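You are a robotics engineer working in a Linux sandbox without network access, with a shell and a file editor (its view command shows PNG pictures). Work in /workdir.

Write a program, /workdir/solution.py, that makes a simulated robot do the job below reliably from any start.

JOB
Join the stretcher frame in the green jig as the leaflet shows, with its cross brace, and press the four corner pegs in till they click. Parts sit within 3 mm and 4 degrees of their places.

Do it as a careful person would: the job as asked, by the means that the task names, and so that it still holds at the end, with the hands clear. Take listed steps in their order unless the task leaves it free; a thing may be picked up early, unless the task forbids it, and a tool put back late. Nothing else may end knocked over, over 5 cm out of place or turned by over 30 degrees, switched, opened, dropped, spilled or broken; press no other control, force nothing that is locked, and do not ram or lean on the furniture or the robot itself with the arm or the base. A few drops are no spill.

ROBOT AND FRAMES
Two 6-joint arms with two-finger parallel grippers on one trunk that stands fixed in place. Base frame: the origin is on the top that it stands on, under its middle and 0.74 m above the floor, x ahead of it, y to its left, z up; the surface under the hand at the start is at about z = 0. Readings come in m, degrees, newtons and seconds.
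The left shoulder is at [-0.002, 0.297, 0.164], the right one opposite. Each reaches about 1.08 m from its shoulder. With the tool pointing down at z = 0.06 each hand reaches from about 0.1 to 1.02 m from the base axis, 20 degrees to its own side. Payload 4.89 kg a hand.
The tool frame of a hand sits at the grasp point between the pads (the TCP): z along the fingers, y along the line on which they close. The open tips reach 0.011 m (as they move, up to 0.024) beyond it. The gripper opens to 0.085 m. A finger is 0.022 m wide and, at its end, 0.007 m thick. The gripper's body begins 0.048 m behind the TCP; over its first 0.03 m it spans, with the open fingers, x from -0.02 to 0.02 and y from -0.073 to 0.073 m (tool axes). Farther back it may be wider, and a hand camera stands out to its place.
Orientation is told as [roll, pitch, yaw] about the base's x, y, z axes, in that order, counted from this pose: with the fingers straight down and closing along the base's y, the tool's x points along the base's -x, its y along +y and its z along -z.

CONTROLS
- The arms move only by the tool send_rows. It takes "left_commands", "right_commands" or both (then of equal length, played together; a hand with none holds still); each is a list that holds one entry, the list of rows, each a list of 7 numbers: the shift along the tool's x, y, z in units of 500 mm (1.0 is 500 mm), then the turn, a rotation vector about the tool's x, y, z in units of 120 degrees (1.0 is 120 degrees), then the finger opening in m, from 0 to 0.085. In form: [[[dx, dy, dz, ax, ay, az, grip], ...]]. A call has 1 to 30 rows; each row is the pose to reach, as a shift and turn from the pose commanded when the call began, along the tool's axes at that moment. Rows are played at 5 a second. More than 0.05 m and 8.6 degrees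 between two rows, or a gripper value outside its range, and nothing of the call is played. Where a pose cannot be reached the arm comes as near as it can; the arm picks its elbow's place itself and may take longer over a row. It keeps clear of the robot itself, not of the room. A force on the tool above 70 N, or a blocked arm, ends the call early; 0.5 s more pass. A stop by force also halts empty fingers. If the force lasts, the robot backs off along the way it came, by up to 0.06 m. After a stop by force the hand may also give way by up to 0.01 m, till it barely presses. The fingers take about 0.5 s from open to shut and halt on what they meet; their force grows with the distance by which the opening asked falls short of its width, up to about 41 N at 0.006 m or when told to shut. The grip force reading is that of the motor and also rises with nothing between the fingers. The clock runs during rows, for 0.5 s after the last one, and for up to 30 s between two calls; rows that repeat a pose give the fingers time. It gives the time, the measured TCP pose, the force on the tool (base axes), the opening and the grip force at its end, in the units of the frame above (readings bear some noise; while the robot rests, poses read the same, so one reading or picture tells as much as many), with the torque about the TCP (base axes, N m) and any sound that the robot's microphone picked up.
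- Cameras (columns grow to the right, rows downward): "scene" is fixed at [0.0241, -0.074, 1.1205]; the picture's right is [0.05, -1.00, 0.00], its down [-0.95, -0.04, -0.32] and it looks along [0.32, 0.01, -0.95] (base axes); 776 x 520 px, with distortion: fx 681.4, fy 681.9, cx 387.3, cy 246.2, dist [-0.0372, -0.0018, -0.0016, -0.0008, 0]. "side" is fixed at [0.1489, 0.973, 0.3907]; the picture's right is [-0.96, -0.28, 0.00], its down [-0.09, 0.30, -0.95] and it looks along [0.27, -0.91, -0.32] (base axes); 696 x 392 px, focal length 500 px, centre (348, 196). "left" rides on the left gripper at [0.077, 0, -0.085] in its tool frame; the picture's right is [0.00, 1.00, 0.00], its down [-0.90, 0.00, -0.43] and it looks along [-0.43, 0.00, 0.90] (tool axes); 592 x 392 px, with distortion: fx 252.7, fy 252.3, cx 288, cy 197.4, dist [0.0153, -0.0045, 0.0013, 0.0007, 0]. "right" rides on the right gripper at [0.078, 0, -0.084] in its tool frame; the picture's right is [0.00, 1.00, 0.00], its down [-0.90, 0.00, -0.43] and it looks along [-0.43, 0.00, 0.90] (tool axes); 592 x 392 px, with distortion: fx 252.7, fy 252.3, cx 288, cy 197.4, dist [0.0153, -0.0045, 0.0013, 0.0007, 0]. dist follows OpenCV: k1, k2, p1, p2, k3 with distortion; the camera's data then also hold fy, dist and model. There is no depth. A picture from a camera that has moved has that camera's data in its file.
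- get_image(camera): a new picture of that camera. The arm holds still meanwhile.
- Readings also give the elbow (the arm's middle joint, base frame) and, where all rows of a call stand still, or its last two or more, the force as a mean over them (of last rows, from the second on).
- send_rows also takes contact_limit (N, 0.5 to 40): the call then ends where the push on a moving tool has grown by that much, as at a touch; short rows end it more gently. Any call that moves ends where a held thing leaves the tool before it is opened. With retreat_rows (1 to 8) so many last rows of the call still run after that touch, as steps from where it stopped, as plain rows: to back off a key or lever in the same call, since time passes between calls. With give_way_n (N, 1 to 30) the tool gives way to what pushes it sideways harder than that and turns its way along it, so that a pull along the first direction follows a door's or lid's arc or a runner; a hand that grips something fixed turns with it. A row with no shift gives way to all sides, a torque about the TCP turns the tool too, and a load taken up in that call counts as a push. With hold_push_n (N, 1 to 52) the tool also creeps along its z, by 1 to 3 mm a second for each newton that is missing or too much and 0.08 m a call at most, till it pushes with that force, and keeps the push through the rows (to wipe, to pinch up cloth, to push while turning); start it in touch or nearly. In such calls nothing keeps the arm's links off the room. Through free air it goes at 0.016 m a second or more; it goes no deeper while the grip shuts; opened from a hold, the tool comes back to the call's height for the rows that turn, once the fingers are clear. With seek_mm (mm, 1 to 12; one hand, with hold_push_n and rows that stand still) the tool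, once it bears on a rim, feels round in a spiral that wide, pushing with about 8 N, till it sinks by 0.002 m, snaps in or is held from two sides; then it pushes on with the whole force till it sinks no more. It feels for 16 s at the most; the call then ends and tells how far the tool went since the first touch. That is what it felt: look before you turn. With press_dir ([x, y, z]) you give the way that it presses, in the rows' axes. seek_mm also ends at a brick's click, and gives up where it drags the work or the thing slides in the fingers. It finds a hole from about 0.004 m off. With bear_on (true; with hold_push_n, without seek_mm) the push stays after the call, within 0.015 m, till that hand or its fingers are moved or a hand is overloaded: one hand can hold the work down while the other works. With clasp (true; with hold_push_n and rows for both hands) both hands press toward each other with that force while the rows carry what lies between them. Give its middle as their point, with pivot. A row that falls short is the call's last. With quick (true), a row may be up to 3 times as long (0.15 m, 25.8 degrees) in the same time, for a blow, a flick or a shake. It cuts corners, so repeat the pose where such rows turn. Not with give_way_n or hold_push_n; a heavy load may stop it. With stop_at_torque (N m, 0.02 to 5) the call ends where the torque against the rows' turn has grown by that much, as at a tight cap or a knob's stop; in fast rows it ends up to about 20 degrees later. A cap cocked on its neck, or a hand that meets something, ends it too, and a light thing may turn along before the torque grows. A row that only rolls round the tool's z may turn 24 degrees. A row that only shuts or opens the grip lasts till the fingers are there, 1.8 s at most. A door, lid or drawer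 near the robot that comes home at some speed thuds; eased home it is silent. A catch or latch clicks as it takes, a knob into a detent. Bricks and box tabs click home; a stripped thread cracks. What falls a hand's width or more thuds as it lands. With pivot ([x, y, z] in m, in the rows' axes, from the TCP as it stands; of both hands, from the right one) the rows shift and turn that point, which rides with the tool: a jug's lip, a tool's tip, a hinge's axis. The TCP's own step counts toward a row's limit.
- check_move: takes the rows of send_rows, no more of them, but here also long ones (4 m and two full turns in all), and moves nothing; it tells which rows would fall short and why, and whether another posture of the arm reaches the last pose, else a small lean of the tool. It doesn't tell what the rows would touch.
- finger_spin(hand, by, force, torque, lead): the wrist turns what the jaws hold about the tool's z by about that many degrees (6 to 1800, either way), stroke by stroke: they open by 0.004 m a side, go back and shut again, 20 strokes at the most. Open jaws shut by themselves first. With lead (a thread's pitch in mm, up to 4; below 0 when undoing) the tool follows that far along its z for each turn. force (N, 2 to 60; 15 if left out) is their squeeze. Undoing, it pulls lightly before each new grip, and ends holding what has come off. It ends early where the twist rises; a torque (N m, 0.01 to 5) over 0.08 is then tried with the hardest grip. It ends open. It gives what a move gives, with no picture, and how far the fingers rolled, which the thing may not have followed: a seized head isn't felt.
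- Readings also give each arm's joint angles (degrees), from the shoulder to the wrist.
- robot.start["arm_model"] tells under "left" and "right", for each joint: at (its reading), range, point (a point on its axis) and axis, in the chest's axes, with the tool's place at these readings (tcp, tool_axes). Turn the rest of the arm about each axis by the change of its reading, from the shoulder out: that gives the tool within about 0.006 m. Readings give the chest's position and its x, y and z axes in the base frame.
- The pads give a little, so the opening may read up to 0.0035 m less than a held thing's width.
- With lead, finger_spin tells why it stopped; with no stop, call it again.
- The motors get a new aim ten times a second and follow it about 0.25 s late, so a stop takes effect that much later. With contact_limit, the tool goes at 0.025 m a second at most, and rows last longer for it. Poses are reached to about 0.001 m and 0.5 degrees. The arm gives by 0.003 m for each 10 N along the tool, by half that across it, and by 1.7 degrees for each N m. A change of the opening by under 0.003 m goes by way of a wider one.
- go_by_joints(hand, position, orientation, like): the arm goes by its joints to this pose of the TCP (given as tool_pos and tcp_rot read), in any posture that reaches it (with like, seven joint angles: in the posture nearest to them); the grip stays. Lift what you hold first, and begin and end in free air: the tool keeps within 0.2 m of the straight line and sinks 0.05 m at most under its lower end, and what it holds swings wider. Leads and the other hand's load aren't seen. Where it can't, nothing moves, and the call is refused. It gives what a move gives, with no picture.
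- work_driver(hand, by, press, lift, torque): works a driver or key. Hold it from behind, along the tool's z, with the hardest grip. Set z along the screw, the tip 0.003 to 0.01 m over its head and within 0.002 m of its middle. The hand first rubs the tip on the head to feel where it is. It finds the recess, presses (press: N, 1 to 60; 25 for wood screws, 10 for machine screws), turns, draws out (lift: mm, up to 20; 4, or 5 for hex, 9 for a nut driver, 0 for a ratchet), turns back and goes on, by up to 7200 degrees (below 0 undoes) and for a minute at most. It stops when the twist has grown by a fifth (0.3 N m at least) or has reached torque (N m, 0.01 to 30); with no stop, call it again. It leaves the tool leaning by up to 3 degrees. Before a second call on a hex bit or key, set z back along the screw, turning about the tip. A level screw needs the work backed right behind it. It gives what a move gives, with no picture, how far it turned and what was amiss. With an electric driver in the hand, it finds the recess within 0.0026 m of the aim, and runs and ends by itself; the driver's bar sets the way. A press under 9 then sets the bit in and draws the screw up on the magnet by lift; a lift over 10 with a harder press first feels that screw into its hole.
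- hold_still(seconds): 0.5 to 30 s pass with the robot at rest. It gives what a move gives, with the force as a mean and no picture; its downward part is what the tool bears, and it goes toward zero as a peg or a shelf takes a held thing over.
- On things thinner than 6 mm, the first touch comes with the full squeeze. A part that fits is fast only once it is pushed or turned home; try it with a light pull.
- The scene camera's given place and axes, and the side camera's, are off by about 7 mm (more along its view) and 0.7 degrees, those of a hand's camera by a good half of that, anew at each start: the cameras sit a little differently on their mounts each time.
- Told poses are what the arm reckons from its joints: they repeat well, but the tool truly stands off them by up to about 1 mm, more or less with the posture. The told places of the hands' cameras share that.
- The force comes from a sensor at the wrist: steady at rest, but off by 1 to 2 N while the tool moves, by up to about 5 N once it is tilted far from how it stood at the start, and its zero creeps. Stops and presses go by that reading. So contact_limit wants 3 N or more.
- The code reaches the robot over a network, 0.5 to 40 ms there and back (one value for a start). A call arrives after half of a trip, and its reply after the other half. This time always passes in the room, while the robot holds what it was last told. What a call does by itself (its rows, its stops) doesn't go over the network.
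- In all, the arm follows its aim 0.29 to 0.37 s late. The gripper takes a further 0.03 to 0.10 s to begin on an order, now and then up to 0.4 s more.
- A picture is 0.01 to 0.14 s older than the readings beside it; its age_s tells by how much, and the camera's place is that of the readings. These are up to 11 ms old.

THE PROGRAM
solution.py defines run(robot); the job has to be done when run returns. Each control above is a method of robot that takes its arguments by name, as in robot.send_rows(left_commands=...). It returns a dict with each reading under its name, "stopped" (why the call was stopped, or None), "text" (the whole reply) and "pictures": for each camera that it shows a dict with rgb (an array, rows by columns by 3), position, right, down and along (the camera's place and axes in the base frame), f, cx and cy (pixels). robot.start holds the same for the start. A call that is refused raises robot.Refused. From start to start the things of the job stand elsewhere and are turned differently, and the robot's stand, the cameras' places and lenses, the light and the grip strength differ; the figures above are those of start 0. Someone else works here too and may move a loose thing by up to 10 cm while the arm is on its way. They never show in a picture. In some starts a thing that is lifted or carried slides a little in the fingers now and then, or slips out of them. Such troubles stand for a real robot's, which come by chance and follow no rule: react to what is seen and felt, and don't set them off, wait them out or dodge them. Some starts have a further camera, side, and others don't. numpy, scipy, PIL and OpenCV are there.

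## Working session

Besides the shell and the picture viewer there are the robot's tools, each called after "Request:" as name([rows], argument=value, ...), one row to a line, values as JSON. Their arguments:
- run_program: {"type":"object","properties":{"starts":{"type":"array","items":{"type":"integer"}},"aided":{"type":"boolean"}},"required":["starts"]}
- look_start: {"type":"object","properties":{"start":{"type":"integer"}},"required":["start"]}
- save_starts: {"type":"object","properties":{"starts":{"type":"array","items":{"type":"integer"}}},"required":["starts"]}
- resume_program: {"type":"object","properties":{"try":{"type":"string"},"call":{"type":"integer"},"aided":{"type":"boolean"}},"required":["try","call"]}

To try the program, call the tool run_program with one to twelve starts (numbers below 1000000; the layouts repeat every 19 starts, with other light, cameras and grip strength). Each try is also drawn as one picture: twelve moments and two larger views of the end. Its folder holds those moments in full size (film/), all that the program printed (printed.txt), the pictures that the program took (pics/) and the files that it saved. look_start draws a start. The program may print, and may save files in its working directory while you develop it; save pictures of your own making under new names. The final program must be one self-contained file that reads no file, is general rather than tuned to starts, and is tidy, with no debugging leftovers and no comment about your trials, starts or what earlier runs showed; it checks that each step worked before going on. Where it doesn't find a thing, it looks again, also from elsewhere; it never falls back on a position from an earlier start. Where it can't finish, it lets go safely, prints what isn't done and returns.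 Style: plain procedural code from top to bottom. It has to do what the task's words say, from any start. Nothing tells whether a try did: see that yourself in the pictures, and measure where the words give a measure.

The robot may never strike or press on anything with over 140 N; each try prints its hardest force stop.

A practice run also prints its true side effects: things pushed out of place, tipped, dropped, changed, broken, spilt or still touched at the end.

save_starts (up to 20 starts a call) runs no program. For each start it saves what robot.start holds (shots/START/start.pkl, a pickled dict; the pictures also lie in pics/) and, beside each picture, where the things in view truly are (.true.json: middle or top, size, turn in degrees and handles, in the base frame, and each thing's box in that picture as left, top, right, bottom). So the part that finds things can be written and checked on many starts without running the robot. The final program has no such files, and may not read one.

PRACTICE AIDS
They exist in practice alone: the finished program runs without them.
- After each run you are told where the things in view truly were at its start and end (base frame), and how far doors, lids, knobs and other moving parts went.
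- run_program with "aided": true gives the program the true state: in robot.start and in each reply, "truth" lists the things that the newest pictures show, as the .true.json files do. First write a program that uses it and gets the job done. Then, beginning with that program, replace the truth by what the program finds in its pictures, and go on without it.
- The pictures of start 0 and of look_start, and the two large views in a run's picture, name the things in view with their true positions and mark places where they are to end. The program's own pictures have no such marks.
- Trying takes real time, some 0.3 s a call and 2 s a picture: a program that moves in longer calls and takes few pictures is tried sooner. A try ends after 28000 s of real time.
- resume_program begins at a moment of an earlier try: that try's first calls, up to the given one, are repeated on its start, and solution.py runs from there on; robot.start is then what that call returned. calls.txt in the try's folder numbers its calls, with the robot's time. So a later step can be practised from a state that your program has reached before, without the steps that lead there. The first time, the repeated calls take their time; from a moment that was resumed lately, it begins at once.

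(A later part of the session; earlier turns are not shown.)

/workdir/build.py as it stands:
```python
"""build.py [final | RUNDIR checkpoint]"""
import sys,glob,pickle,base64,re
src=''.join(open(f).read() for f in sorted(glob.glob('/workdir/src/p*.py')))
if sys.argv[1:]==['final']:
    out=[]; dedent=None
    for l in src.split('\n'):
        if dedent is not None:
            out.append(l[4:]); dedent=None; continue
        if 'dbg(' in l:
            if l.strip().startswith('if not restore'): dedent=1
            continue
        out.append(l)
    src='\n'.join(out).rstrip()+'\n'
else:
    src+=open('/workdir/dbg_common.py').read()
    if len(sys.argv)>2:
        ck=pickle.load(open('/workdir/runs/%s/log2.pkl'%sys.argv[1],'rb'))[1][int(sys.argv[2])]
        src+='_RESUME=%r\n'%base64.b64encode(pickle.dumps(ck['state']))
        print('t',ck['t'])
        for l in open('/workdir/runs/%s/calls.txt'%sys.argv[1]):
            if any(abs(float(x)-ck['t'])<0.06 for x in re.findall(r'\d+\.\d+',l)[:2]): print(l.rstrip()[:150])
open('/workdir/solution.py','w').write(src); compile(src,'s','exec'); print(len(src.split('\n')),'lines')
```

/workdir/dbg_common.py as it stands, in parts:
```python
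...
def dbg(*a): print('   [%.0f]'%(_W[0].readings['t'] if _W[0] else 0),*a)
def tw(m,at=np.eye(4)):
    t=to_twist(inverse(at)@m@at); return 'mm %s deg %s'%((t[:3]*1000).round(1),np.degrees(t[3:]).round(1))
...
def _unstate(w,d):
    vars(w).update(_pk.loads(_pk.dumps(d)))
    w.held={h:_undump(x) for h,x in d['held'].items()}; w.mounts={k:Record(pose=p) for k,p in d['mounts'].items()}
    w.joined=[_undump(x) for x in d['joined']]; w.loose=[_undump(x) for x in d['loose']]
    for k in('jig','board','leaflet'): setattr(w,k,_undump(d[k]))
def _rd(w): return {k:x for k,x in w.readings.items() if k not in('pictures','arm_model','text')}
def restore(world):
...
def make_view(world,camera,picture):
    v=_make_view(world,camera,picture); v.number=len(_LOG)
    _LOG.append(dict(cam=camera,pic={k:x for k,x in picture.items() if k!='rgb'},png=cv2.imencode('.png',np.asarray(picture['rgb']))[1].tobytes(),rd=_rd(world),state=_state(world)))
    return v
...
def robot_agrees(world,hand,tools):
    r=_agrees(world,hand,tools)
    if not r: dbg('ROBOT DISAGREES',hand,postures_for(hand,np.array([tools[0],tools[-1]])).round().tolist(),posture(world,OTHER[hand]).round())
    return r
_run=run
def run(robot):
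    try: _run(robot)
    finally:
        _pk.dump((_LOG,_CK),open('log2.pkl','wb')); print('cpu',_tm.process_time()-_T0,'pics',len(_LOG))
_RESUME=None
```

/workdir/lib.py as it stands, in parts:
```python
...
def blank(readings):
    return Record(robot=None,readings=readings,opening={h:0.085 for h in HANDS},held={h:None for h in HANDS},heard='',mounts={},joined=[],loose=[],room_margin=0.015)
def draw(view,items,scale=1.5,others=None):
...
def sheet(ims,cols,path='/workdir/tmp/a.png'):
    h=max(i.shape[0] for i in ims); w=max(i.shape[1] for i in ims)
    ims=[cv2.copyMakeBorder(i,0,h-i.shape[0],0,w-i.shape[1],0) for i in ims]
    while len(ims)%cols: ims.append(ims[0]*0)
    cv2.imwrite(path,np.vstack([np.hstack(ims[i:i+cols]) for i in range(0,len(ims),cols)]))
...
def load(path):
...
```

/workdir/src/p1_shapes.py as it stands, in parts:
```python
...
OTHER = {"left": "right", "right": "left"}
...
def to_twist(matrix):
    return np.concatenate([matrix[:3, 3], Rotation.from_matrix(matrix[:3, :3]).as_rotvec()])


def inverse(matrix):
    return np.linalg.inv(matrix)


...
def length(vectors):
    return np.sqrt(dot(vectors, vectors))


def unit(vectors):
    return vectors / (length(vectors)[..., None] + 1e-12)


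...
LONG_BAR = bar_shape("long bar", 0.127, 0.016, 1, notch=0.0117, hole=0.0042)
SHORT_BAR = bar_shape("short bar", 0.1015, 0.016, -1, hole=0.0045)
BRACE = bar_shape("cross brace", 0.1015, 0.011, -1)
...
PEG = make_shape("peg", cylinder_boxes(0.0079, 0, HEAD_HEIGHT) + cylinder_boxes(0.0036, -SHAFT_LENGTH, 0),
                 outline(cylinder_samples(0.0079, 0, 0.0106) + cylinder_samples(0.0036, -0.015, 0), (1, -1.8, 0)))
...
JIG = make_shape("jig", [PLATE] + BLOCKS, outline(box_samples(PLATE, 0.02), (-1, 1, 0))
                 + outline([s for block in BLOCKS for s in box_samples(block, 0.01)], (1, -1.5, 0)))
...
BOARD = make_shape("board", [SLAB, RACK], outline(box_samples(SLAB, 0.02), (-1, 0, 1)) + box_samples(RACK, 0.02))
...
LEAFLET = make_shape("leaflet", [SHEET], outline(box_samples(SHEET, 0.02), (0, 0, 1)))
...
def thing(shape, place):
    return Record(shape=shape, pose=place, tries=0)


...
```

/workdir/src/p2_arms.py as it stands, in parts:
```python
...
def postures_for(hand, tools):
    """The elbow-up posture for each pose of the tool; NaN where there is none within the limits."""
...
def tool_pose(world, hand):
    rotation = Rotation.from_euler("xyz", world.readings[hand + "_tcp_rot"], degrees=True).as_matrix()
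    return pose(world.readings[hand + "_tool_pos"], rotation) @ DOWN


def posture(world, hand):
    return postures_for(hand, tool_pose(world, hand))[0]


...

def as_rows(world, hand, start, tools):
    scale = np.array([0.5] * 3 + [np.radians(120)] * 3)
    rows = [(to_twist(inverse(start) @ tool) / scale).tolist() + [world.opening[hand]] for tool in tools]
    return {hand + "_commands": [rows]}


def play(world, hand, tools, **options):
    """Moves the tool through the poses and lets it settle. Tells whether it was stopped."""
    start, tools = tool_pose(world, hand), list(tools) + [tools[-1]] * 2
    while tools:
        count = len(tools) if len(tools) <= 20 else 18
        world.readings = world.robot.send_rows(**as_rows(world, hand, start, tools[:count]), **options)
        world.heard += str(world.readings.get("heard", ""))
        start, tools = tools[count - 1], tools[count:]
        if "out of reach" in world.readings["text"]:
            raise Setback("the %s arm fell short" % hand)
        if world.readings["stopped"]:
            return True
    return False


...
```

```bash
cd /workdir; cut -c1-200 runs/009_start0/printed.txt | uniq -c | head -30; python - <<'EOF'
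p='/workdir/dbg_common.py'; s=open(p).read()
s=s.replace("""    if not r: dbg('ROBOT DISAGREES',hand,postures_for(hand,np.array([tools[0],tools[-1]])).round().tolist(),posture(world,OTHER[hand]).round())""",
"""    if not r:
        some=[tools[k] for k in np.unique(np.linspace(0,len(tools)-1,28).round().astype(int))]
        dbg('ROBOT DISAGREES',hand,postures_for(hand,np.array(some))[::3].round().tolist(),posture(world,OTHER[hand]).round(),world.robot.check_move(**as_rows(world,hand,tool_pose(world,hand),some))['text'][:700])
        _DIS.append(1)
        if len(_DIS)>_MAXDIS: raise RuntimeError('too many')""")
s=s.replace("_RESUME=None","_RESUME=None; _DIS=[]; _MAXDIS=6")
open(p,'w').write(s)
EOF
python build.py
```

```text
      4    [3] ROBOT DISAGREES left [[28.0, 11.0, 83.0, 80.0, 83.0, 27.0], [23.0, 23.0, 71.0, 65.0, 79.0, -160.0]] [-27. -30. 111.  81.  90. -27.]
      4    [5] ROBOT DISAGREES left [[28.0, 11.0, 83.0, 80.0, 83.0, 27.0], [23.0, 23.0, 71.0, 65.0, 79.0, -160.0]] [ -8. -12. 104.  92.  90.   0.]
      4    [13] ROBOT DISAGREES left [[28.0, 11.0, 83.0, 80.0, 83.0, 27.0], [23.0, 23.0, 71.0, 65.0, 79.0, -160.0]] [98.  2. 22. 24. 90. -0.]
      4    [26] ROBOT DISAGREES left [[54.0, -55.0, 153.0, 141.0, 107.0, -163.0], [58.0, 14.0, 90.0, 89.0, 116.0, 122.0]] [98.  2. 22. 24. 90.  0.]
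      4    [35] ROBOT DISAGREES left [[54.0, -55.0, 153.0, 141.0, 107.0, -163.0], [58.0, 14.0, 90.0, 89.0, 116.0, 122.0]] [ -8. -12. 104.  92.  90.   0.]
      4    [44] ROBOT DISAGREES left [[54.0, -55.0, 153.0, 141.0, 107.0, -163.0], [58.0, 14.0, 90.0, 89.0, 116.0, 122.0]] [98.  2. 22. 24. 90.  0.]
      4    [44] ROBOT DISAGREES left [[54.0, -55.0, 153.0, 141.0, 107.0, -163.0], [60.0, 8.0, 99.0, 99.0, 119.0, 108.0]] [98.  2. 22. 24. 90.  0.]
      4    [52] ROBOT DISAGREES left [[54.0, -55.0, 153.0, 141.0, 107.0, -163.0], [60.0, 8.0, 99.0, 99.0, 119.0, 108.0]] [ -8. -12. 104.  92.  90.   0.]
      4    [60] ROBOT DISAGREES left [[54.0, -55.0, 153.0, 141.0, 107.0, -163.0], [60.0, 8.0, 99.0, 99.0, 119.0, 108.0]] [98.  2. 21. 24. 90. -0.]
      4    [60] ROBOT DISAGREES left [[54.0, -55.0, 153.0, 141.0, 107.0, -163.0], [51.0, 16.0, 96.0, 93.0, 114.0, 130.0]] [98.  2. 21. 24. 90. -0.]
      4    [68] ROBOT DISAGREES left [[54.0, -55.0, 153.0, 141.0, 107.0, -163.0], [51.0, 16.0, 96.0, 93.0, 114.0, 130.0]] [ -8. -12. 104.  92.  90.   0.]
      4    [77] ROBOT DISAGREES left [[54.0, -55.0, 153.0, 141.0, 107.0, -163.0], [51.0, 16.0, 96.0, 93.0, 114.0, 130.0]] [98.  2. 22. 24. 90. -0.]
      4    [77] ROBOT DISAGREES left [[54.0, -55.0, 153.0, 141.0, 107.0, -163.0], [61.0, 5.0, 102.0, 100.0, 118.0, 165.0]] [98.  2. 22. 24. 90. -0.]
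      4    [85] ROBOT DISAGREES left [[54.0, -55.0, 153.0, 141.0, 107.0, -163.0], [61.0, 5.0, 102.0, 100.0, 118.0, 165.0]] [ -8. -12. 104.  92.  90.   0.]
      4    [94] ROBOT DISAGREES left [[54.0, -55.0, 153.0, 141.0, 107.0, -163.0], [61.0, 5.0, 102.0, 100.0, 118.0, 165.0]] [98.  2. 22. 24. 90.  0.]
      4    [94] ROBOT DISAGREES left [[54.0, -55.0, 153.0, 141.0, 107.0, -163.0], [59.0, 28.0, 74.0, 74.0, 117.0, 103.0]] [98.  2. 22. 24. 90.  0.]
      1 PLAY right 29 short by [0.004  0.5385] joints [-8.2, -12.1, 0.0, 104.4, 91.9, 89.8, -0.2] other [  54.  -55.  153.  141.  107. -163.] 
      1    t: 102.3 | left_tool_pos: [0.1678, 0.1628, 0.2483] | left_tcp_rot: [-0.2, 45.3, 149.8] | left_ft_force: [1.7, -2.6, -2.4] | left_mean force: [1.56, -2.72, -2.74] | left_moment: [0.13, -0.03, 0.14] 
      4    [104] ROBOT DISAGREES left [[54.0, -55.0, 153.0, 141.0, 107.0, -163.0], [59.0, 28.0, 74.0, 74.0, 117.0, 103.0]] [ -8. -12. 104.  92.  90.   0.]
      4    [112] ROBOT DISAGREES left [[54.0, -55.0, 153.0, 141.0, 107.0, -163.0], [59.0, 28.0, 74.0, 74.0, 117.0, 103.0]] [98.  2. 23. 25. 90.  0.]
      4    [112] ROBOT DISAGREES left [[54.0, -55.0, 153.0, 141.0, 107.0, -163.0], [46.0, 28.0, 69.0, 71.0, 103.0, 97.0]] [98.  2. 23. 25. 90.  0.]
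      4    [120] ROBOT DISAGREES left [[54.0, -55.0, 153.0, 141.0, 107.0, -163.0], [46.0, 28.0, 69.0, 71.0, 103.0, 97.0]] [ -8. -12. 104.  92.  90.   0.]
      4    [127] ROBOT DISAGREES left [[54.0, -55.0, 153.0, 141.0, 107.0, -163.0], [46.0, 28.0, 69.0, 71.0, 103.0, 97.0]] [98.  2. 23. 24. 90.  0.]
      4    [127] ROBOT DISAGREES left [[54.0, -55.0, 153.0, 141.0, 107.0, -163.0], [-28.0, -26.0, 143.0, 90.0, 46.0, 31.0]] [98.  2. 23. 24. 90.  0.]
      4    [137] ROBOT DISAGREES left [[54.0, -55.0, 153.0, 141.0, 107.0, -163.0], [-28.0, -26.0, 143.0, 90.0, 46.0, 31.0]] [ -8. -12. 104.  92.  90.  -0.]
      4    [146] ROBOT DISAGREES left [[54.0, -55.0, 153.0, 141.0, 107.0, -163.0], [-28.0, -26.0, 143.0, 90.0, 46.0, 31.0]] [98.  2. 22. 24. 90.  0.]
      4    [146] ROBOT DISAGREES left [[54.0, -55.0, 153.0, 141.0, 107.0, -163.0], [57.0, 16.0, 88.0, 89.0, 115.0, 64.0]] [98.  2. 22. 24. 90.  0.]
      4    [155] ROBOT DISAGREES left [[54.0, -55.0, 153.0, 141.0, 107.0, -163.0], [57.0, 16.0, 88.0, 89.0, 115.0, 64.0]] [ -8. -12. 104.  92.  90.  -0.]
      4    [164] ROBOT DISAGREES left [[54.0, -55.0, 153.0, 141.0, 107.0, -163.0], [57.0, 16.0, 88.0, 89.0, 115.0, 64.0]] [98.  2. 22. 24. 90.  0.]
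     52    [168] ROBOT DISAGREES left [[53.0, 22.0, 77.0, 76.0, 107.0, -157.0], [-8.0, -12.0, 104.0, 92.0, 90.0, 0.0]] [98.  2. 22. 24. 90.  0.]
1812 lines
```

Request:
run_program(starts=[0])

```text
start 0: the program crashed; ended at 6 s after 19 calls; force stops 0; side effects: none; picture: runs/010_start0/film.png
truly, at the start (base frame, m): stretcher jig middle [0.359, 0.048, 0.028], turned -90.0 degrees; long stretcher bar middle [0.359, 0.25, 0.023], turned 0.0 degrees; short stretcher bar middle [0.337, -0.227, 0.023], turned -158.0 degrees; long stretcher bar middle [0.292, 0.309, 0.023], turned 178.0 degrees; short stretcher bar middle [0.451, -0.409, 0.009], turned 165.0 degrees; cross brace middle [0.428, 0.478, 0.011], turned -6.0 degrees; corner peg middle [0.536, -0.336, 0.014], turned -52.0 degrees; corner peg middle [0.174, -0.255, 0.014], turned -154.0 degrees; corner peg middle [0.171, -0.176, 0.014], turned -147.0 degrees; corner peg middle [0.306, -0.393, 0.014], turned -133.0 degrees; stretcher leaflet middle [0.632, 0.051, 0.133], turned -91.0 degrees; stretcher work board middle [0.359, 0.048, 0.016], turned -90.0 degrees
truly, at the end (base frame, m): stretcher jig middle [0.359, 0.048, 0.028], turned -90.0 degrees; long stretcher bar middle [0.359, 0.25, 0.023], turned 0.0 degrees; short stretcher bar middle [0.337, -0.227, 0.023], turned -158.0 degrees; long stretcher bar middle [0.292, 0.309, 0.023], turned 178.0 degrees; short stretcher bar middle [0.451, -0.409, 0.009], turned 165.0 degrees; cross brace middle [0.428, 0.478, 0.011], turned -6.0 degrees; corner peg middle [0.536, -0.336, 0.014], turned -52.0 degrees; corner peg middle [0.174, -0.255, 0.014], turned -154.0 degrees; corner peg middle [0.171, -0.176, 0.014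], turned -147.0 degrees; corner peg middle [0.306, -0.393, 0.014], turned -133.0 degrees; stretcher leaflet middle [0.632, 0.051, 0.133], turned -91.0 degrees; stretcher work board middle [0.359, 0.048, 0.016], turned -90.0 degrees
 -35.0], [26.0, 15.0, 77.0, 72.0, 81.0, -57.0], [25.0, 16.0, 76.0, 70.0, 81.0, -76.0], [25.0, 18.0, 74.0, 69.0, 80.0, -99.0], [24.0, 20.0, 73.0, 68.0, 80.0, -118.0], [23.0, 21.0, 72.0, 67.0, 79.0, -140.0], [23.0, 23.0, 70.0, 66.0, 79.0, -160.0]] [ -8. -12. 104.  92.  90.  -0.] left hand would fall short: row 28 (row 28: joint 6 at its end (1 is at the shoulder); short by 0.001 m and 26.0 degrees; another posture of the arm reaches the last pose)
   [6] ROBOT DISAGREES left [[28.0, 11.0, 83.0, 80.0, 83.0, 27.0], [27.0, 12.0, 81.0, 78.0, 82.0, 7.0], [26.0, 14.0, 80.0, 76.0, 81.0, -16.0], [25.0, 16.0, 78.0, 74.0, 80.0, -36.0], [25.0, 17.0, 77.0, 72.0, 79.0, -56.0], [24.0, 19.0, 75.0, 71.0, 79.0, -78.0], [24.0, 20.0, 74.0, 69.0, 79.0, -98.0], [23.0, 21.0, 73.0, 68.0, 79.0, -118.0], [23.0, 22.0, 72.0, 67.0, 79.0, -140.0], [23.0, 23.0, 70.0, 66.0, 79.0, -160.0]] [ -8. -12. 104.  92.  90.  -0.] left hand would fall short: row 28 (row 28: joint 6 at its end (1 is at the shoulder); short by 0.001 m and 26.0 degrees; another posture of the arm reaches the last pose)
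cpu 1.5588770950000002 pics 5
Traceback (most recent call last):
  File "solution.py", line 1808, in run
    try: _run(robot)
         ~~~~^^^^^^^
  File "solution.py", line 1730, in run
    survey(world, learn_the_room(world), 0.3)
                  ~~~~~~~~~~~~~~^^^^^^^
  File "solution.py", line 880, in learn_the_room
    views = calibrate(world, "left") + calibrate(world, "right")
            ~~~~~~~~~^^^^^^^^^^^^^^^
  File "solution.py", line 864, in calibrate
    views.append(look_at(world, patch(world.jig.pose, 0.14, 0.115), distance, views, [hand]))
                 ~~~~~~~^^^^^^^^^^^^^^^^^^^^^^^^^^^^^^^^^^^^^^^^^^^^^^^^^^^^^^^^^^^^^^^^^^^^
  File "solution.py", line 846, in look_at
    travel(world, hand, tool)
    ~~~~~~^^^^^^^^^^^^^^^^^^^
  File "solution.py", line 562, in travel
    route = find_route(world, hand, postures[0])
  File "solution.py", line 528, in find_route
    if robot_agrees(world, hand, arm_links(hand, postures)[0]):
       ~~~~~~~~~~~~^^^^^^^^^^^^^^^^^^^^^^^^^^^^^^^^^^^^^^^^^^^
  File "solution.py", line 1804, in robot_agrees
    if len(_DIS)>_MAXDIS: raise RuntimeError('too many')
                          ^^^^^^^^^^^^^^^^^^^^^^^^^^^^^^
RuntimeError: too many
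```

```bash
cd /workdir; python - <<'EOF'
p='/workdir/src/p2_arms.py'; s=open(p).read()
old=s[s.index("def as_rows"):s.index("def play")]
new='''def as_rows(world, hand, start, tools):
    """The command that leads through the poses. Its turns run on past half a turn without a jump."""
    rows, turned = [], np.zeros(3)
    for tool in tools:
        moved, short_way = np.split(to_twist(inverse(start) @ tool), 2)
        turned = min(short_way, short_way - 2 * np.pi * unit(short_way), key=lambda way: length(way - turned))
        rows.append([*(moved / 0.5).tolist(), *(np.degrees(turned) / 120).tolist(), world.opening[hand]])
    return {hand + "_commands": [rows]}


'''
s=s.replace(old,new); open(p,'w').write(s)
EOF
python build.py
```

```text
1816 lines
```

Request:
run_program(starts=[0])

```text
start 0: the program ran to its end; ended at 1599 s after 878 calls; force stops 0; side effects: none; picture: runs/011_start0/film.png
truly, at the start (base frame, m): stretcher jig middle [0.359, 0.048, 0.028], turned -90.0 degrees; long stretcher bar middle [0.359, 0.25, 0.023], turned 0.0 degrees; short stretcher bar middle [0.337, -0.227, 0.023], turned -158.0 degrees; long stretcher bar middle [0.292, 0.309, 0.023], turned 178.0 degrees; short stretcher bar middle [0.451, -0.409, 0.009], turned 165.0 degrees; cross brace middle [0.428, 0.478, 0.011], turned -6.0 degrees; corner peg middle [0.536, -0.336, 0.014], turned -52.0 degrees; corner peg middle [0.174, -0.255, 0.014], turned -154.0 degrees; corner peg middle [0.171, -0.176, 0.014], turned -147.0 degrees; corner peg middle [0.306, -0.393, 0.014], turned -133.0 degrees; stretcher leaflet middle [0.632, 0.051, 0.133], turned -91.0 degrees; stretcher work board middle [0.359, 0.048, 0.016], turned -90.0 degrees
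truly, at the end (base frame, m): stretcher jig middle [0.359, 0.048, 0.028], turned -90.0 degrees; long stretcher bar middle [0.273, 0.048, 0.043], turned -90.0 degrees; short stretcher bar middle [0.358, -0.063, 0.043], turned 180.0 degrees; long stretcher bar middle [0.444, 0.048, 0.043], turned 90.0 degrees; short stretcher bar middle [0.449, -0.376, 0.009], turned 178.0 degrees; cross brace middle [0.359, 0.048, 0.043], turned 180.0 degrees; corner peg middle [0.536, -0.336, 0.014], turned -52.0 degrees; corner peg middle [0.174, -0.255, 0.014], turned -154.0 degrees; corner peg middle [0.171, -0.176, 0.014], turned -147.0 degrees; corner peg middle [0.306, -0.393, 0.014], turned -133.0 degrees; stretcher leaflet middle [0.632, 0.051, 0.133], turned -91.0 degrees
 joined 4 loose 5 {}
Setback: the short bar cannot be gripped where it lies.
== checkpoint 50 t 1240.4 cpu 177 pics 146 joined 4 loose 5 {}
Setback: the short bar cannot be gripped where it lies.
== checkpoint 51 t 1258.2 cpu 180 pics 148 joined 4 loose 5 {}
Setback: the short bar cannot be gripped where it lies.
== checkpoint 52 t 1276.0 cpu 184 pics 150 joined 4 loose 5 {}
Setback: the short bar cannot be gripped where it lies.
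== checkpoint 53 t 1293.7 cpu 187 pics 152 joined 4 loose 5 {}
Setback: the short bar cannot be gripped where it lies.
== checkpoint 54 t 1311.5 cpu 191 pics 154 joined 4 loose 5 {}
Setback: the short bar cannot be gripped where it lies.
== checkpoint 55 t 1329.3 cpu 194 pics 156 joined 4 loose 5 {}
Setback: the short bar cannot be gripped where it lies.
== checkpoint 56 t 1346.9 cpu 198 pics 158 joined 4 loose 5 {}
Setback: the short bar cannot be gripped where it lies.
== checkpoint 57 t 1364.7 cpu 201 pics 160 joined 4 loose 5 {}
Setback: the short bar cannot be gripped where it lies.
== checkpoint 58 t 1382.4 cpu 204 pics 162 joined 4 loose 5 {}
Setback: the short bar cannot be gripped where it lies.
== checkpoint 59 t 1400.2 cpu 208 pics 164 joined 4 loose 5 {}
Setback: the short bar cannot be gripped where it lies.
== checkpoint 60 t 1417.6 cpu 211 pics 166 joined 4 loose 5 {}
Setback: the short bar cannot be gripped where it lies.
== checkpoint 61 t 1435.0 cpu 214 pics 168 joined 4 loose 5 {}
Setback: the short bar cannot be gripped where it lies.
== checkpoint 62 t 1452.6 cpu 217 pics 170 joined 4 loose 5 {}
Setback: the short bar cannot be gripped where it lies.
== checkpoint 63 t 1470.3 cpu 221 pics 172 joined 4 loose 5 {}
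Setback: the short bar cannot be gripped where it lies.
== checkpoint 64 t 1488.0 cpu 224 pics 174 joined 4 loose 5 {}
Setback: the short bar cannot be gripped where it lies.
== checkpoint 65 t 1505.7 cpu 227 pics 176 joined 4 loose 5 {}
Setback: the short bar cannot be gripped where it lies.
== checkpoint 66 t 1523.2 cpu 231 pics 178 joined 4 loose 5 {}
Setback: the short bar cannot be gripped where it lies.
== checkpoint 67 t 1540.8 cpu 234 pics 180 joined 4 loose 5 {}
Setback: the short bar cannot be gripped where it lies.
== checkpoint 68 t 1558.5 cpu 237 pics 182 joined 4 loose 5 {}
Setback: the short bar cannot be gripped where it lies.
== checkpoint 69 t 1575.7 cpu 240 pics 184 joined 4 loose 5 {}
Setback: the short bar cannot be gripped where it lies.
done False
cpu 243.54610634600002 pics 186
```

```bash
cd /workdir; cut -c1-260 runs/011_start0/printed.txt | head -150
```

```text
== checkpoint 0 t 85.5 cpu 12 pics 20 joined 0 loose 9 {}
   [110] pick long bar [0.3591 0.2501 0.023 ] [-0. -0.  1.] fit 0.98 left cost 0.4 0.046
   [126] hover 0.97 94 mm [-0.2 -0.   0. ] deg [-0. -0. -0.]
PLAY left 5 short by [0.0003 0.3606] joints [7.8, -19.9, 0.0, 142.8, 122.7, 90.3, 8.1] other [ -8. -12. 104.  92.  90.   0.] 
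   t: 137.7 | left_tool_pos: [0.3231, 0.25, 0.1083] | left_tcp_rot: [0.3, 0.2, 0.4] | left_ft_force: [-0.1, 0.2, 0.1] | left_mean force: [-0.81, 0.09, 0.12] | left_moment: [-0.04, 0.0, 0.02] | left_finger_gap: 0.024 | left_grip_force: 0.1 | left_joint angles: 
Setback: the left hand was stopped: stopped in row 7 (left hand): the held thing left the tool; the commanded pose is now the measured one.
The long bar has left the fingers.
== checkpoint 1 t 140.7 cpu 16 pics 23 joined 0 loose 8 {}
   [154] pick long bar [0.2917 0.3094 0.023 ] [0. 0. 1.] fit 0.88 left cost 1.2 0.046
   [163] hover 0.96 84 mm [0.  0.2 0. ] deg [-0.  0. -0.]
Setback: the left hand was stopped: stopped in row 4 (left hand): the force on the tool changed by as much as was asked; the commanded pose now lies on the row's line, as far along as the tool got.
== checkpoint 2 t 173.3 cpu 20 pics 26 joined 0 loose 9 {}
   [184] pick long bar [0.356  0.2503 0.023 ] [0. 0. 1.] fit 0.99 left cost 0.4 0.046
   [191] hover 0.97 94 mm [-0.3  0.1  0. ] deg [-0. -0.  0.]
== checkpoint 3 t 202.3 cpu 25 pics 29 joined 0 loose 8 {'left': 'long bar'}
   [202] held 29 [0.9  0.82 0.61 0.68] 44 mm [ 0.2 -0.1 -0.2] deg [-0.  -0.2 -0.2]
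   [202] place left [0.     0.0856 0.009 ] cost 0.1 0.046 [[ 38.   1. 136. 137.  90. -52.]]
   [213] held 30 [0.95 0.87 0.76 0.63] 47 mm [ 0.1 -0.1 -0.1] deg [ 0.   0.2 -0.1]
   [213] frame mm [0.9 0.2 0.4] deg [-0.1 -0.1  0. ] [[0.82, 21.0]]
   [213] correction mm [ 0.7  0.2 -0.3] deg [ 0.2 -0.2  0.1]
   [224] lowered [-0.3 -0.2 -0.1] [-0.2, -0.2, 0.0] [-0.06, -0.06, 0.05] stopped in row 10 (left hand): the force on the tool changed by as much as was asked; the commanded pose now lies on the row's line, as far along as the tool got None
   [237] check 31 long bar 0.93 214 mm [0.1 0.2 0. ] deg [0.6 0.1 0. ]
== checkpoint 4 t 237.3 cpu 26 pics 33 joined 1 loose 8 {}
   [255] pick long bar [0.3574 0.3179 0.023 ] [-0. -0.  1.] fit 0.90 left cost 1.0 0.046
   [264] hover 0.97 94 mm [-0.2 -0.2  0. ] deg [ 0.  -0.  -0.1]
== checkpoint 5 t 275.7 cpu 30 pics 36 joined 1 loose 7 {'left': 'long bar'}
   [276] held 36 [0.92 0.84 0.69 0.59] 46 mm [ 0.   0.  -0.1] deg [ 0.2 -0.3 -0.2]
   [276] place left [ 0.     -0.0856  0.009 ] cost 0.1 0.046 [[ 26.  15. 119. 134.  90. -64.]]
Setback: the left hand was stopped: stopped in row 4 (left hand): the held thing left the tool; the commanded pose is now the measured one.
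The long bar has left the fingers.
== checkpoint 6 t 289.3 cpu 30 pics 37 joined 1 loose 7 {}
   [311] pick long bar [0.4447 0.0482 0.0432] [0. 0. 1.] fit 0.93 left cost 0.5 0.046
   [318] hover 0.92 93 mm [0.2 0.2 0. ] deg [ 0.  0. -0.]
== checkpoint 7 t 328.2 cpu 35 pics 42 joined 1 loose 7 {'left': 'long bar'}
   [328] held 42 [0.95 0.87 0.65 0.65] 47 mm [-0.1  0.1 -0.4] deg [ 0.1 -0.3  0.1]
   [328] place left [ 0.     -0.0856  0.009 ] cost 0.1 0.046 [[ 26.  15. 119. 134.  90. -64.]]
   [332] held 43 [0.96 0.88 0.75 0.65] 47 mm [ 0.  0. -0.] deg [ 0.  0. -0.]
   [332] frame mm [0.8 0.1 0.7] deg [ 0.1  0.  -0.2] [[0.8, 18.0], [0.84, 13.0]]
   [332] correction mm [ 0.4  0.  -0.8] deg [-0.  -0.3  0.1]
   [343] lowered [-0.3 -0.3 -0.2] [-0.1, -0.4, 2.0] [0.16, -0.03, 0.05] stopped in row 9 (left hand): the force on the tool changed by as much as was asked; the commanded pose now lies on the row's line, as far along as the tool got None
   [360] check 44 long bar 0.94 213 mm [-0.3  0.1 -0.1] deg [-0.2  0.   0.1]
   [360] check 44 long bar 0.95 213 mm [ 0.1  0.2 -0.2] deg [0.4 0.  0.1]
== checkpoint 8 t 359.6 cpu 36 pics 46 joined 2 loose 7 {}
   [375] pick cross brace [0.4279 0.4784 0.011 ] [-0.  1.  0.] fit 0.93 left cost 0.2 0.032
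   [386] hover 0.96 41 mm [ 0.4 -0.  -0. ] deg [-0. -0. -0.]
== checkpoint 9 t 397.4 cpu 40 pics 49 joined 2 loose 6 {'left': 'cross brace'}
   [397] held 49 [0.87 0.79 0.78 0.75] 18 mm [ 0.1  0.  -0.9] deg [ 0.   0.1 -0.1]
   [397] meet [ 0.1941 -0.0728  0.1428] [[ 51.  -4. 134. 153.  77. -39.]] [[ 21.  24. 109.  48.  67. -62.]]
   [412] held 50 [0.79 0.71 0.73 0.73] 16 mm [-0.2 -0.   0.4] deg [ 0.  -0.3 -0.1]
   [412] taker sees 0.89 39 mm [-0.5 -0.1 -0.3] deg [-0.1 -0.1  0.2]
   [415] taker sees 0.89 26 mm [ 0.2  0.1 -0.8] deg [-0.1 -0.8  0.3]
   [419] forces [1.1, -1.4, -2.4] [0.0, 0.7, -0.4]
== checkpoint 10 t 431.9 cpu 42 pics 53 joined 2 loose 6 {'right': 'cross brace'}
   [432] held 53 [0.83 0.76 0.75 0.54] 9 mm [ 0.4 -0.4  0.3] deg [-0.2  1.7  0. ]
   [432] place right [0.    0.    0.009] cost 0.2 0.036 [[ 48.  17. 116. 134.  91.  48.]]
   [440] held 54 [0.76 0.71 0.53 0.71] 14 mm [ 0.   0.2 -1.9] deg [ 0.  -1.2  0. ]
   [440] frame mm [ 0.   0.6 -0.2] deg [ 0.1 -0.1  0. ] [[0.86, 75.0], [0.96, 84.0], [0.0, 0.0]]
   [440] correction mm [ 0.2 -0.5  1.6] deg [-0.1  1.2  0.2]
   [450] lowered [0.3 0.3 0.1] [-0.5, 0.0, 0.9] [0.0, -0.04, 0.01] stopped in row 10 (right hand): the force on the tool changed by as much as was asked; the commanded pose now lies on the row's line, as far along as the tool got None
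   [465] check 55 cross brace 0.91 84 mm [ 0.3 -0.2  0.4] deg [ 0.   0.3 -0.1]
   [465] check 55 long bar 0.89 205 mm [-0.5  0.   0.1] deg [-0.1 -0.   0. ]
   [465] check 55 long bar 0.97 202 mm [-0.1  0.4 -0.2] deg [ 0.9 -0.   0.1]
== checkpoint 11 t 465.1 cpu 43 pics 57 joined 3 loose 6 {}
   [477] pick short bar [ 0.3368 -0.2272  0.023 ] [ 0. -0.  1.] fit 0.90 right cost 0.1 0.046
   [485] hover 0.98 62 mm [-0.2  0.4  0. ] deg [-0. -0. -0.]
== checkpoint 12 t 497.0 cpu 47 pics 60 joined 3 loose 5 {'right': 'short bar'}
   [497] held 60 [0.9  0.82 0.82 0.77] 25 mm [ 0.2 -1.   0.3] deg [ 0.3 -0.1 -0.1]
   [497] place right [-0.111  0.     0.009] cost 0.1 0.046 [[ 34.   9. 127. 136.  90.  34.]]
   [502] held 61 [0.89 0.82 0.81 0.81] 25 mm [-0.  -0.1 -1.1] deg [-0.  -0.4  0. ]
   [502] frame mm [-0.2  1.   0.5] deg [-0.1 -0.  -0. ] [[0.87, 25.0], [0.99, 21.0], [0.0, 0.0], [0.94, 30.0]]
   [502] correction mm [ 1.  -0.6  0.1] deg [-0.3  0.3  0.2]
   [512] lowered [-0.2  0.   0.6] [0.1, 0.1, 1.0] [-0.03, -0.03, 0.0] stopped in row 9 (right hand): the force on the tool changed by as much as was asked; the commanded pose now lies on the row's line, as far along as the tool got None
   [526] check 62 short bar 0.92 137 mm [ 0.7  0.6 -0.3] deg [0.1 0.1 0.1]
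   [526] check 62 cross brace 0.91 99 mm [ 0.2 -0.1  0.3] deg [ 0.9 -0.3 -0.3]
   [526] check 62 long bar 0.92 160 mm [-0.4  0.1  0.1] deg [-0.6  0.1  0. ]
   [526] check 62 long bar 0.95 150 mm [-0.2  0.3  0.3] deg [ 0.3  0.4 -0. ]
== checkpoint 13 t 526.2 cpu 49 pics 64 joined 4 loose 5 {}
   [538] pick short bar [ 0.4507 -0.4086  0.009 ] [-0. -0.  1.] fit 0.90 right cost 0.1 0.046
   [543] hover 0.94 62 mm [-0.2  0.2 -0. ] deg [ 0.  -0.  -0.1]
PLAY right 6 short by [0.0089 0.1   ] joints [-18.5, -7.2, 0.0, 135.9, 129.1, 90.2, -3.2] other [  8. -39. 136. 115.  67.   8.] 
   t: 555.6 | left_tool_pos: [0.3122, 0.1557, 0.2659] | left_tcp_rot: [-25.0, -15.1, 0.1] | left_ft_force: [0.9, -1.9, -2.4] | left_mean force: [1.04, -2.02, -2.7] | left_moment: [0.03, 0.06, 0.06] | left_finger_gap: 0.0852 | left_grip_force: 0.1 | left_joint 
Setback: the right hand was stopped: stopped in row 8 (right hand): the held thing left the tool; the commanded pose is now the measured one.
The short bar has left the fingers.
== checkpoint 14 t 560.3 cpu 52 pics 67 joined 4 loose 4 {}
   [582] pick short bar [ 0.4492 -0.4091  0.009 ] [-0. -0.  1.] fit 0.90 right cost 0.1 0.046
   [588] hover 0.94 62 mm [-0.2  0.1 -0. ] deg [ 0.  -0.  -0.1]
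PLAY right 6 short by [0.0008 0.1   ] joints [-18.6, -8.3, 0.0, 135.2, 127.4, 90.0, -3.9] other [  8. -39. 136. 115.  67.   8.] 
   t: 600.5 | left_tool_pos: [0.3122, 0.1557, 0.2659] | left_tcp_rot: [-25.0, -15.1, 0.1] | left_ft_force: [1.3, -2.1, -2.5] | left_mean force: [1.29, -2.05, -2.54] | left_moment: [0.1, 0.12, 0.03] | left_finger_gap: 0.0852 | left_grip_force: 0.1 | left_joint 
Setback: the right hand was stopped: stopped in row 8 (right hand): the held thing left the tool; the commanded pose is now the measured one.
The short bar has left the fingers.
== checkpoint 15 t 603.5 cpu 56 pics 72 joined 4 loose 4 {}
Setback: the short bar cannot be gripped where it lies.
== checkpoint 16 t 641.6 cpu 63 pics 78 joined 4 loose 5 {}
Setback: the short bar cannot be gripped where it lies.
== checkpoint 17 t 658.1 cpu 67 pics 80 joined 4 loose 5 {}
Setback: the short bar cannot be gripped where it lies.
== checkpoint 18 t 675.9 cpu 70 pics 82 joined 4 loose 5 {}
Setback: the short bar cannot be gripped where it lies.
== checkpoint 19 t 693.8 cpu 74 pics 84 joined 4 loose 5 {}
Setback: the short bar cannot be gripped where it lies.
== checkpoint 20 t 711.5 cpu 77 pics 86 joined 4 loose 5 {}
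Setback: the short bar cannot be gripped where it lies.
== checkpoint 21 t 729.3 cpu 81 pics 88 joined 4 loose 5 {}
Setback: the short bar cannot be gripped where it lies.
== checkpoint 22 t 746.9 cpu 84 pics 90 joined 4 loose 5 {}
Setback: the short bar cannot be gripped where it lies.
== checkpoint 23 t 764.6 cpu 87 pics 92 joined 4 loose 5 {}
Setback: the short bar cannot be gripped where it lies.
== checkpoint 24 t 782.5 cpu 91 pics 94 joined 4 loose 5 {}
Setback: the short bar cannot be gripped where it lies.
== checkpoint 25 t 800.2 cpu 94 pics 96 joined 4 loose 5 {}
Setback: the short bar cannot be gripped where it lies.
== checkpoint 26 t 817.6 cpu 97 pics 98 joined 4 loose 5 {}
Setback: the short bar cannot be gripped where it lies.
== checkpoint 27 t 834.8 cpu 100 pics 100 joined 4 loose 5 {}
Setback: the short bar cannot be gripped where it lies.
== checkpoint 28 t 852.4 cpu 104 pics 102 joined 4 loose 5 {}
Setback: the short bar cannot be gripped where it lies.
== checkpoint 29 t 869.8 cpu 107 pics 104 joined 4 loose 5 {}
Setback: the short bar cannot be gripped where it lies.
== checkpoint 30 t 887.1 cpu 110 pics 106 joined 4 loose 5 {}
Setback: the short bar cannot be gripped where it lies.
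== checkpoint 31 t 904.5 cpu 113 pics 108 joined 4 loose 5 {}
Setback: the short bar cannot be gripped where it lies.
== checkpoint 32 t 922.2 cpu 116 pics 110 joined 4 loose 5 {}
Setback: the short bar cannot be gripped where it lies.
== checkpoint 33 t 940.1 cpu 120 pics 112 joined 4 loose 5 {}
Setback: the short bar cannot be gripped where it lies.
== checkpoint 34 t 958.0 cpu 123 pics 114 joined 4 loose 5 {}
Setback: the short bar cannot be gripped where it lies.
== checkpoint 35 t 975.7 cpu 127 pics 116 joined 4 loose 5 {}
Setback: the short bar cannot be gripped where it lies.
== checkpoint 36 t 993.5 cpu 130 pics 118 joined 4 loose 5 {}
Setback: the short bar cannot be gripped where it lies.
== checkpoint 37 t 1011.4 cpu 134 pics 120 joined 4 loose 5 {}
Setback: the short bar cannot be gripped where it lies.
== checkpoint 38 t 1028.8 cpu 137 pics 122 joined 4 loose 5 {}
Setback: the short bar cannot be gripped where it lies.
== checkpoint 39 t 1046.2 cpu 140 pics 124 joined 4 loose 5 {}
Setback: the short bar cannot be gripped where it lies.
== checkpoint 40 t 1064.0 cpu 144 pics 126 joined 4 loose 5 {}
Setback: the short bar cannot be gripped where it lies.
== checkpoint 41 t 1081.8 cpu 147 pics 128 joined 4 loose 5 {}
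Setback: the short bar cannot be gripped where it lies.
== checkpoint 42 t 1099.4 cpu 150 pics 130 joined 4 loose 5 {}
Setback: the short bar cannot be gripped where it lies.
== checkpoint 43 t 1116.9 cpu 154 pics 132 joined 4 loose 5 {}
Setback: the short bar cannot be gripped where it lies.
== checkpoint 44 t 1134.6 cpu 157 pics 134 joined 4 loose 5 {}
Setback: the short bar cannot be gripped where it lies.
```

View /workdir/runs/011_start0/film.png

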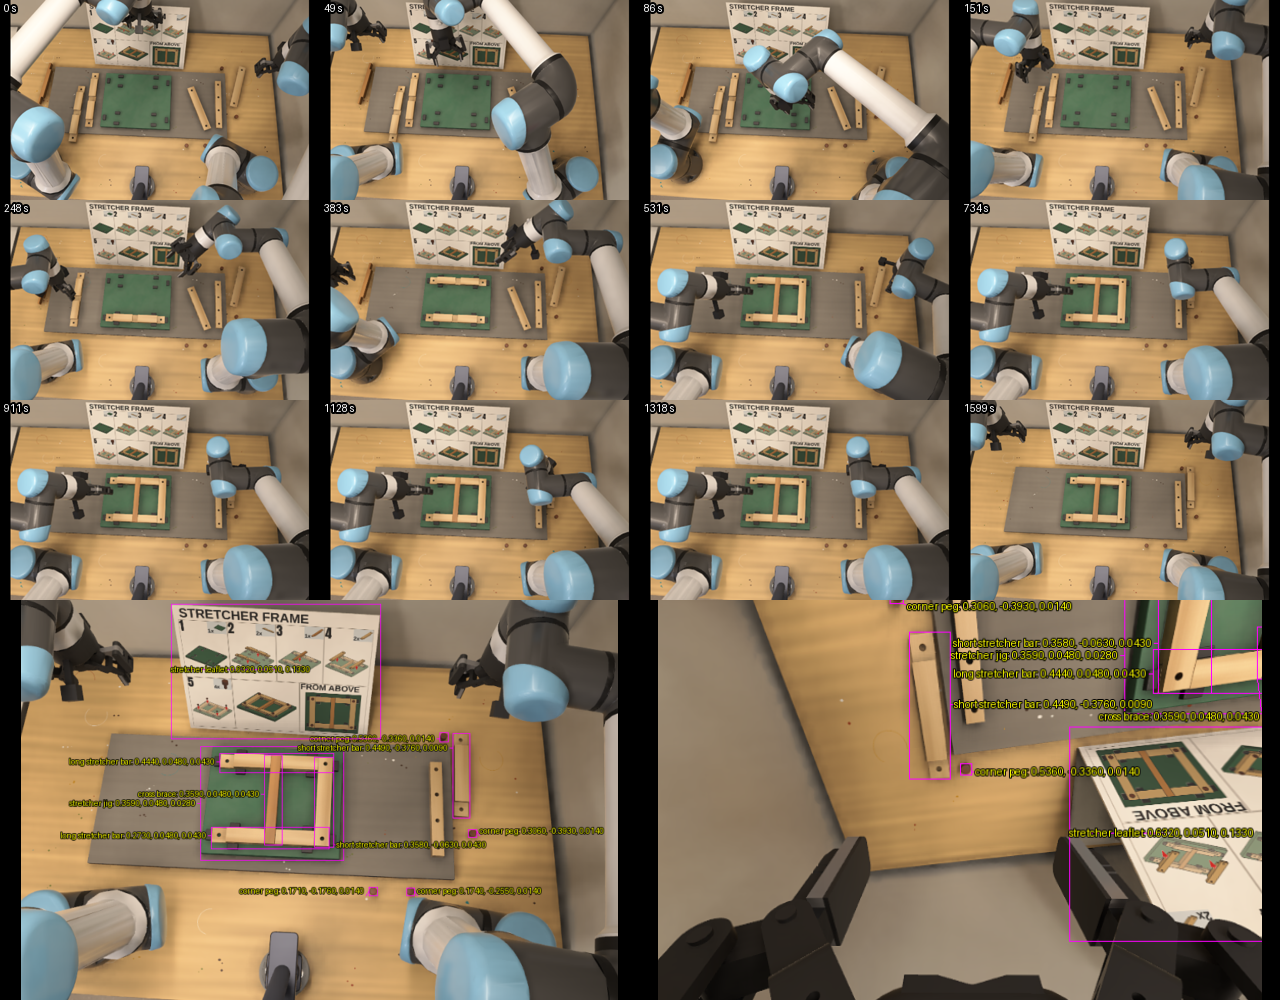

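```bash
cd /workdir; grep -A1 "PLAY" runs/011_start0/printed.txt | cut -c1-700 | head; cat >> lib.py <<'EOF'

_SH={s.name:s for s in (LONG_BAR,SHORT_BAR,BRACE,PEG,JIG,BOARD,LEAFLET)}
_d=open('/workdir/dbg_common.py').read()
exec(_d[_d.index('def tw('):_d.index('def _rd(')])
_cache={}
def log2(run):
    if run not in _cache: _cache[run]=pickle.load(open('/workdir/runs/%s/log2.pkl'%run,'rb'))
    return _cache[run]
def world_at(run,k,ck=False):
    e=log2(run)[1 if ck else 0][k]; w=blank(e['rd']); _unstate(w,e['state']); return w
def view_of(run,k,mounts=None):
    l=log2(run)[0][k]; w=world_at(run,k)
    if mounts: w.mounts=mounts
    p=dict(l['pic']); p['rgb']=cv2.imdecode(np.frombuffer(l['png'],np.uint8),1)
    v=make_view(w,l['cam'],p); v.number=k; return v
def things_at(run,k):
    w=world_at(run,k)
    return [x for x in [w.board,w.jig]+w.joined+w.loose if x]+[thing(h.shape,tool_pose(w,n)@h.pose) for n,h in w.held.items() if h]
def show(run,ks,cols=2,scale=1.3,marks=True):
    ims=[]
    for k in ks:
        im=draw(view_of(run,k),things_at(run,k) if marks else [],scale); cv2.putText(im,str(k),(5,20),0,0.7,(255,255,255),2); ims.append(im)
    sheet(ims,cols)
def dbg(*a): print('   ',*a)
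EOF
python - <<'EOF'
from lib import *
L,C=log2('011_start0')
for k,l in enumerate(L[:80]):
    h=[n for n,x in l['state']['held'].items() if x]
    if h: print(k,l['rd']['t'],h,l['rd'][h[0]+'_finger_gap'],l['rd'][h[0]+'_grip_force'],l['rd'][h[0]+'_ft_force'])
print(L[29]['rd'].keys())
show('011_start0',[22,29,36,42,66,71],2,1.1)
EOF
ls runs/011_start0/film | head -30; grep -n "" runs/011_start0/calls.txt | sed -n 95,112p
```

```text
PLAY left 5 short by [0.0003 0.3606] joints [7.8, -19.9, 0.0, 142.8, 122.7, 90.3, 8.1] other [ -8. -12. 104.  92.  90.   0.] 
   t: 137.7 | left_tool_pos: [0.3231, 0.25, 0.1083] | left_tcp_rot: [0.3, 0.2, 0.4] | left_ft_force: [-0.1, 0.2, 0.1] | left_mean force: [-0.81, 0.09, 0.12] | left_moment: [-0.04, 0.0, 0.02] | left_finger_gap: 0.024 | left_grip_force: 0.1 | left_joint angles: [7.8, -19.9, 0.0, 142.8, 122.7, 90.3, 8.1] | left_elbow: [-0.084, 0.433, 0.5639] | right_tool_pos: [0.4785, -0.3428, 0.3237] | right_tcp_rot: [-0.2, -0.1, -7.8] | right_ft_force: [0.2, -0.2, 0.2] | right_mean force: [0.09, -0.16, 0.0] | right_moment: [0.02, 0.03, -0.01] | 
--
PLAY right 6 short by [0.0089 0.1   ] joints [-18.5, -7.2, 0.0, 135.9, 129.1, 90.2, -3.2] other [  8. -39. 136. 115.  67.   8.] 
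   t: 555.6 | left_tool_pos: [0.3122, 0.1557, 0.2659] | left_tcp_rot: [-25.0, -15.1, 0.1] | left_ft_force: [0.9, -1.9, -2.4] | left_mean force: [1.04, -2.02, -2.7] | left_moment: [0.03, 0.06, 0.06] | left_finger_gap: 0.0852 | left_grip_force: 0.1 | left_joint angles: [7.8, -39.3, 0.0, 136.2, 115.4, 67.3, 8.3] | left_elbow: [-0.207, 0.45, 0.4931] | right_tool_pos: [0.4381, -0.4059, 0.0991] | right_tcp_rot: [-0.2, -0.3, -15.3] | right_ft_force: [0.1, 0.3, 0.0] | right_mean force: [-1.27, 0.09, -0.19] | right_moment: [-0.05, -0.
--
PLAY right 6 short by [0.0008 0.1   ] joints [-18.6, -8.3, 0.0, 135.2, 127.4, 90.0, -3.9] other [  8. -39. 136. 115.  67.   8.] 
   t: 600.5 | left_tool_pos: [0.3122, 0.1557, 0.2659] | left_tcp_rot: [-25.0, -15.1, 0.1] | left_ft_force: [1.3, -2.1, -2.5] | left_mean force: [1.29, -2.05, -2.54] | left_moment: [0.1, 0.12, 0.03] | left_finger_gap: 0.0852 | left_grip_force: 0.1 | left_joint angles: [7.8, -39.3, 0.0, 136.2, 115.4, 67.3, 8.3] | left_elbow: [-0.207, 0.45, 0.4931] | right_tool_pos: [0.4386, -0.4062, 0.108] | right_tcp_rot: [-0.1, -0.5, -14.7] | right_ft_force: [0.1, 0.3, -0.4] | right_mean force: [-0.25, 0.3, -0.36] | right_moment: [-0.05, -0.0
29 202.3 ['left'] 0.032 40.4 [-0.5, 0.2, -0.9]
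30 213.4 ['left'] 0.032 39.9 [0.1, 0.3, 0.1]
36 275.7 ['left'] 0.032 39.6 [-0.2, -0.1, -0.7]
42 328.2 ['left'] 0.032 39.5 [-0.3, 0.0, -0.9]
43 331.9 ['left'] 0.032 39.6 [-0.1, -0.7, 0.4]
49 397.4 ['left'] 0.018 27.6 [-0.5, -0.1, -0.3]
50 411.6 ['left'] 0.018 28.1 [1.0, -1.3, -2.3]
51 411.6 ['left'] 0.018 28.1 [1.0, -1.3, -2.3]
52 415.4 ['left'] 0.018 27.9 [1.0, -1.4, -1.9]
53 431.9 ['right'] 0.0219 40.1 [-0.8, 0.6, -1.2]
54 439.8 ['right'] 0.0219 39.8 [0.1, -0.1, -0.1]
60 497.0 ['right'] 0.032 39.7 [0.1, 0.3, -0.5]
61 501.5 ['right'] 0.032 40.2 [-0.2, -0.1, -0.1]
dict_keys(['stopped', 't', 'left_tool_pos', 'left_tcp_rot', 'left_ft_force', 'left_mean force', 'left_moment', 'left_finger_gap', 'left_grip_force', 'left_joint angles', 'left_elbow', 'right_tool_pos', 'right_tcp_rot', 'right_ft_force', 'right_mean force', 'right_moment', 'right_finger_gap', 'right_grip_force', 'right_joint angles', 'right_elbow', "left joints allow a turn about the tool's z of", 'chest position', 'chest axes'])
00_0s.png
01_49s.png
02_86s.png
03_151s.png
04_248s.png
05_383s.png
06_531s.png
07_734s.png
08_911s.png
09_1128s.png
10_1318s.png
11_1599s.png
95:95 166.8 s send_rows
96:96 169.9 s send_rows
97:97 171.4 s hold_still
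98:98 173.3 s send_rows
99:99 173.6 s check_move
100:100 177.8 s send_rows
101:101 179.3 s send_rows
102:102 179.3 s get_image
103:103 179.7 s check_move
104:104 183.5 s send_rows
105:105 183.6 s get_image
106:106 187.4 s check_move
107:107 187.4 s check_move
108:108 191.1 s send_rows
109:109 191.1 s get_image
110:110 192.4 s send_rows
111:111 193.7 s send_rows
112:112 195.0 s send_rowsTraceback (most recent call last):
  File "<stdin>", line 7, in <module>
  File "/workdir/lib.py", line 76, in show
    im=draw(view_of(run,k),things_at(run,k) if marks else [],scale); cv2.putText(im,str(k),(5,20),0,0.7,(255,255,255),2); ims.append(im)
            ~~~~~~~^^^^^^^
  File "/workdir/lib.py", line 66, in view_of
    l=log2(run)[0][k]; w=world_at(run,k)
                         ~~~~~~~~^^^^^^^
  File "/workdir/lib.py", line 64, in world_at
    e=log2(run)[1 if ck else 0][k]; w=blank(e['rd']); _unstate(w,e['state']); return w
                                                      ~~~~~~~~^^^^^^^^^^^^^^
  File "<string>", line 19, in _unstate
NameError: name '_pk' is not defined
```

```bash
cd /workdir; sed -i "s/^_d=open/_pk=pickle\n_d=open/" lib.py; stat -c '%y %n' solution.py runs/009_start0/film.png runs/010_start0/film.png runs/011_start0/film.png; ls runs/011_start0/pics | head -3; python - <<'EOF'
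from lib import *
show('011_start0',[22,29,36,49,52,53,54,77],2,1.1)
EOF
```

```text
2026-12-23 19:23:57.380983711 +0000 solution.py
1970-01-01 00:00:00.000000000 +0000 runs/009_start0/film.png
1970-01-01 00:00:00.000000000 +0000 runs/010_start0/film.png
1970-01-01 00:00:00.000000000 +0000 runs/011_start0/film.png
000_left.json
000_left.png
000_right.json
```

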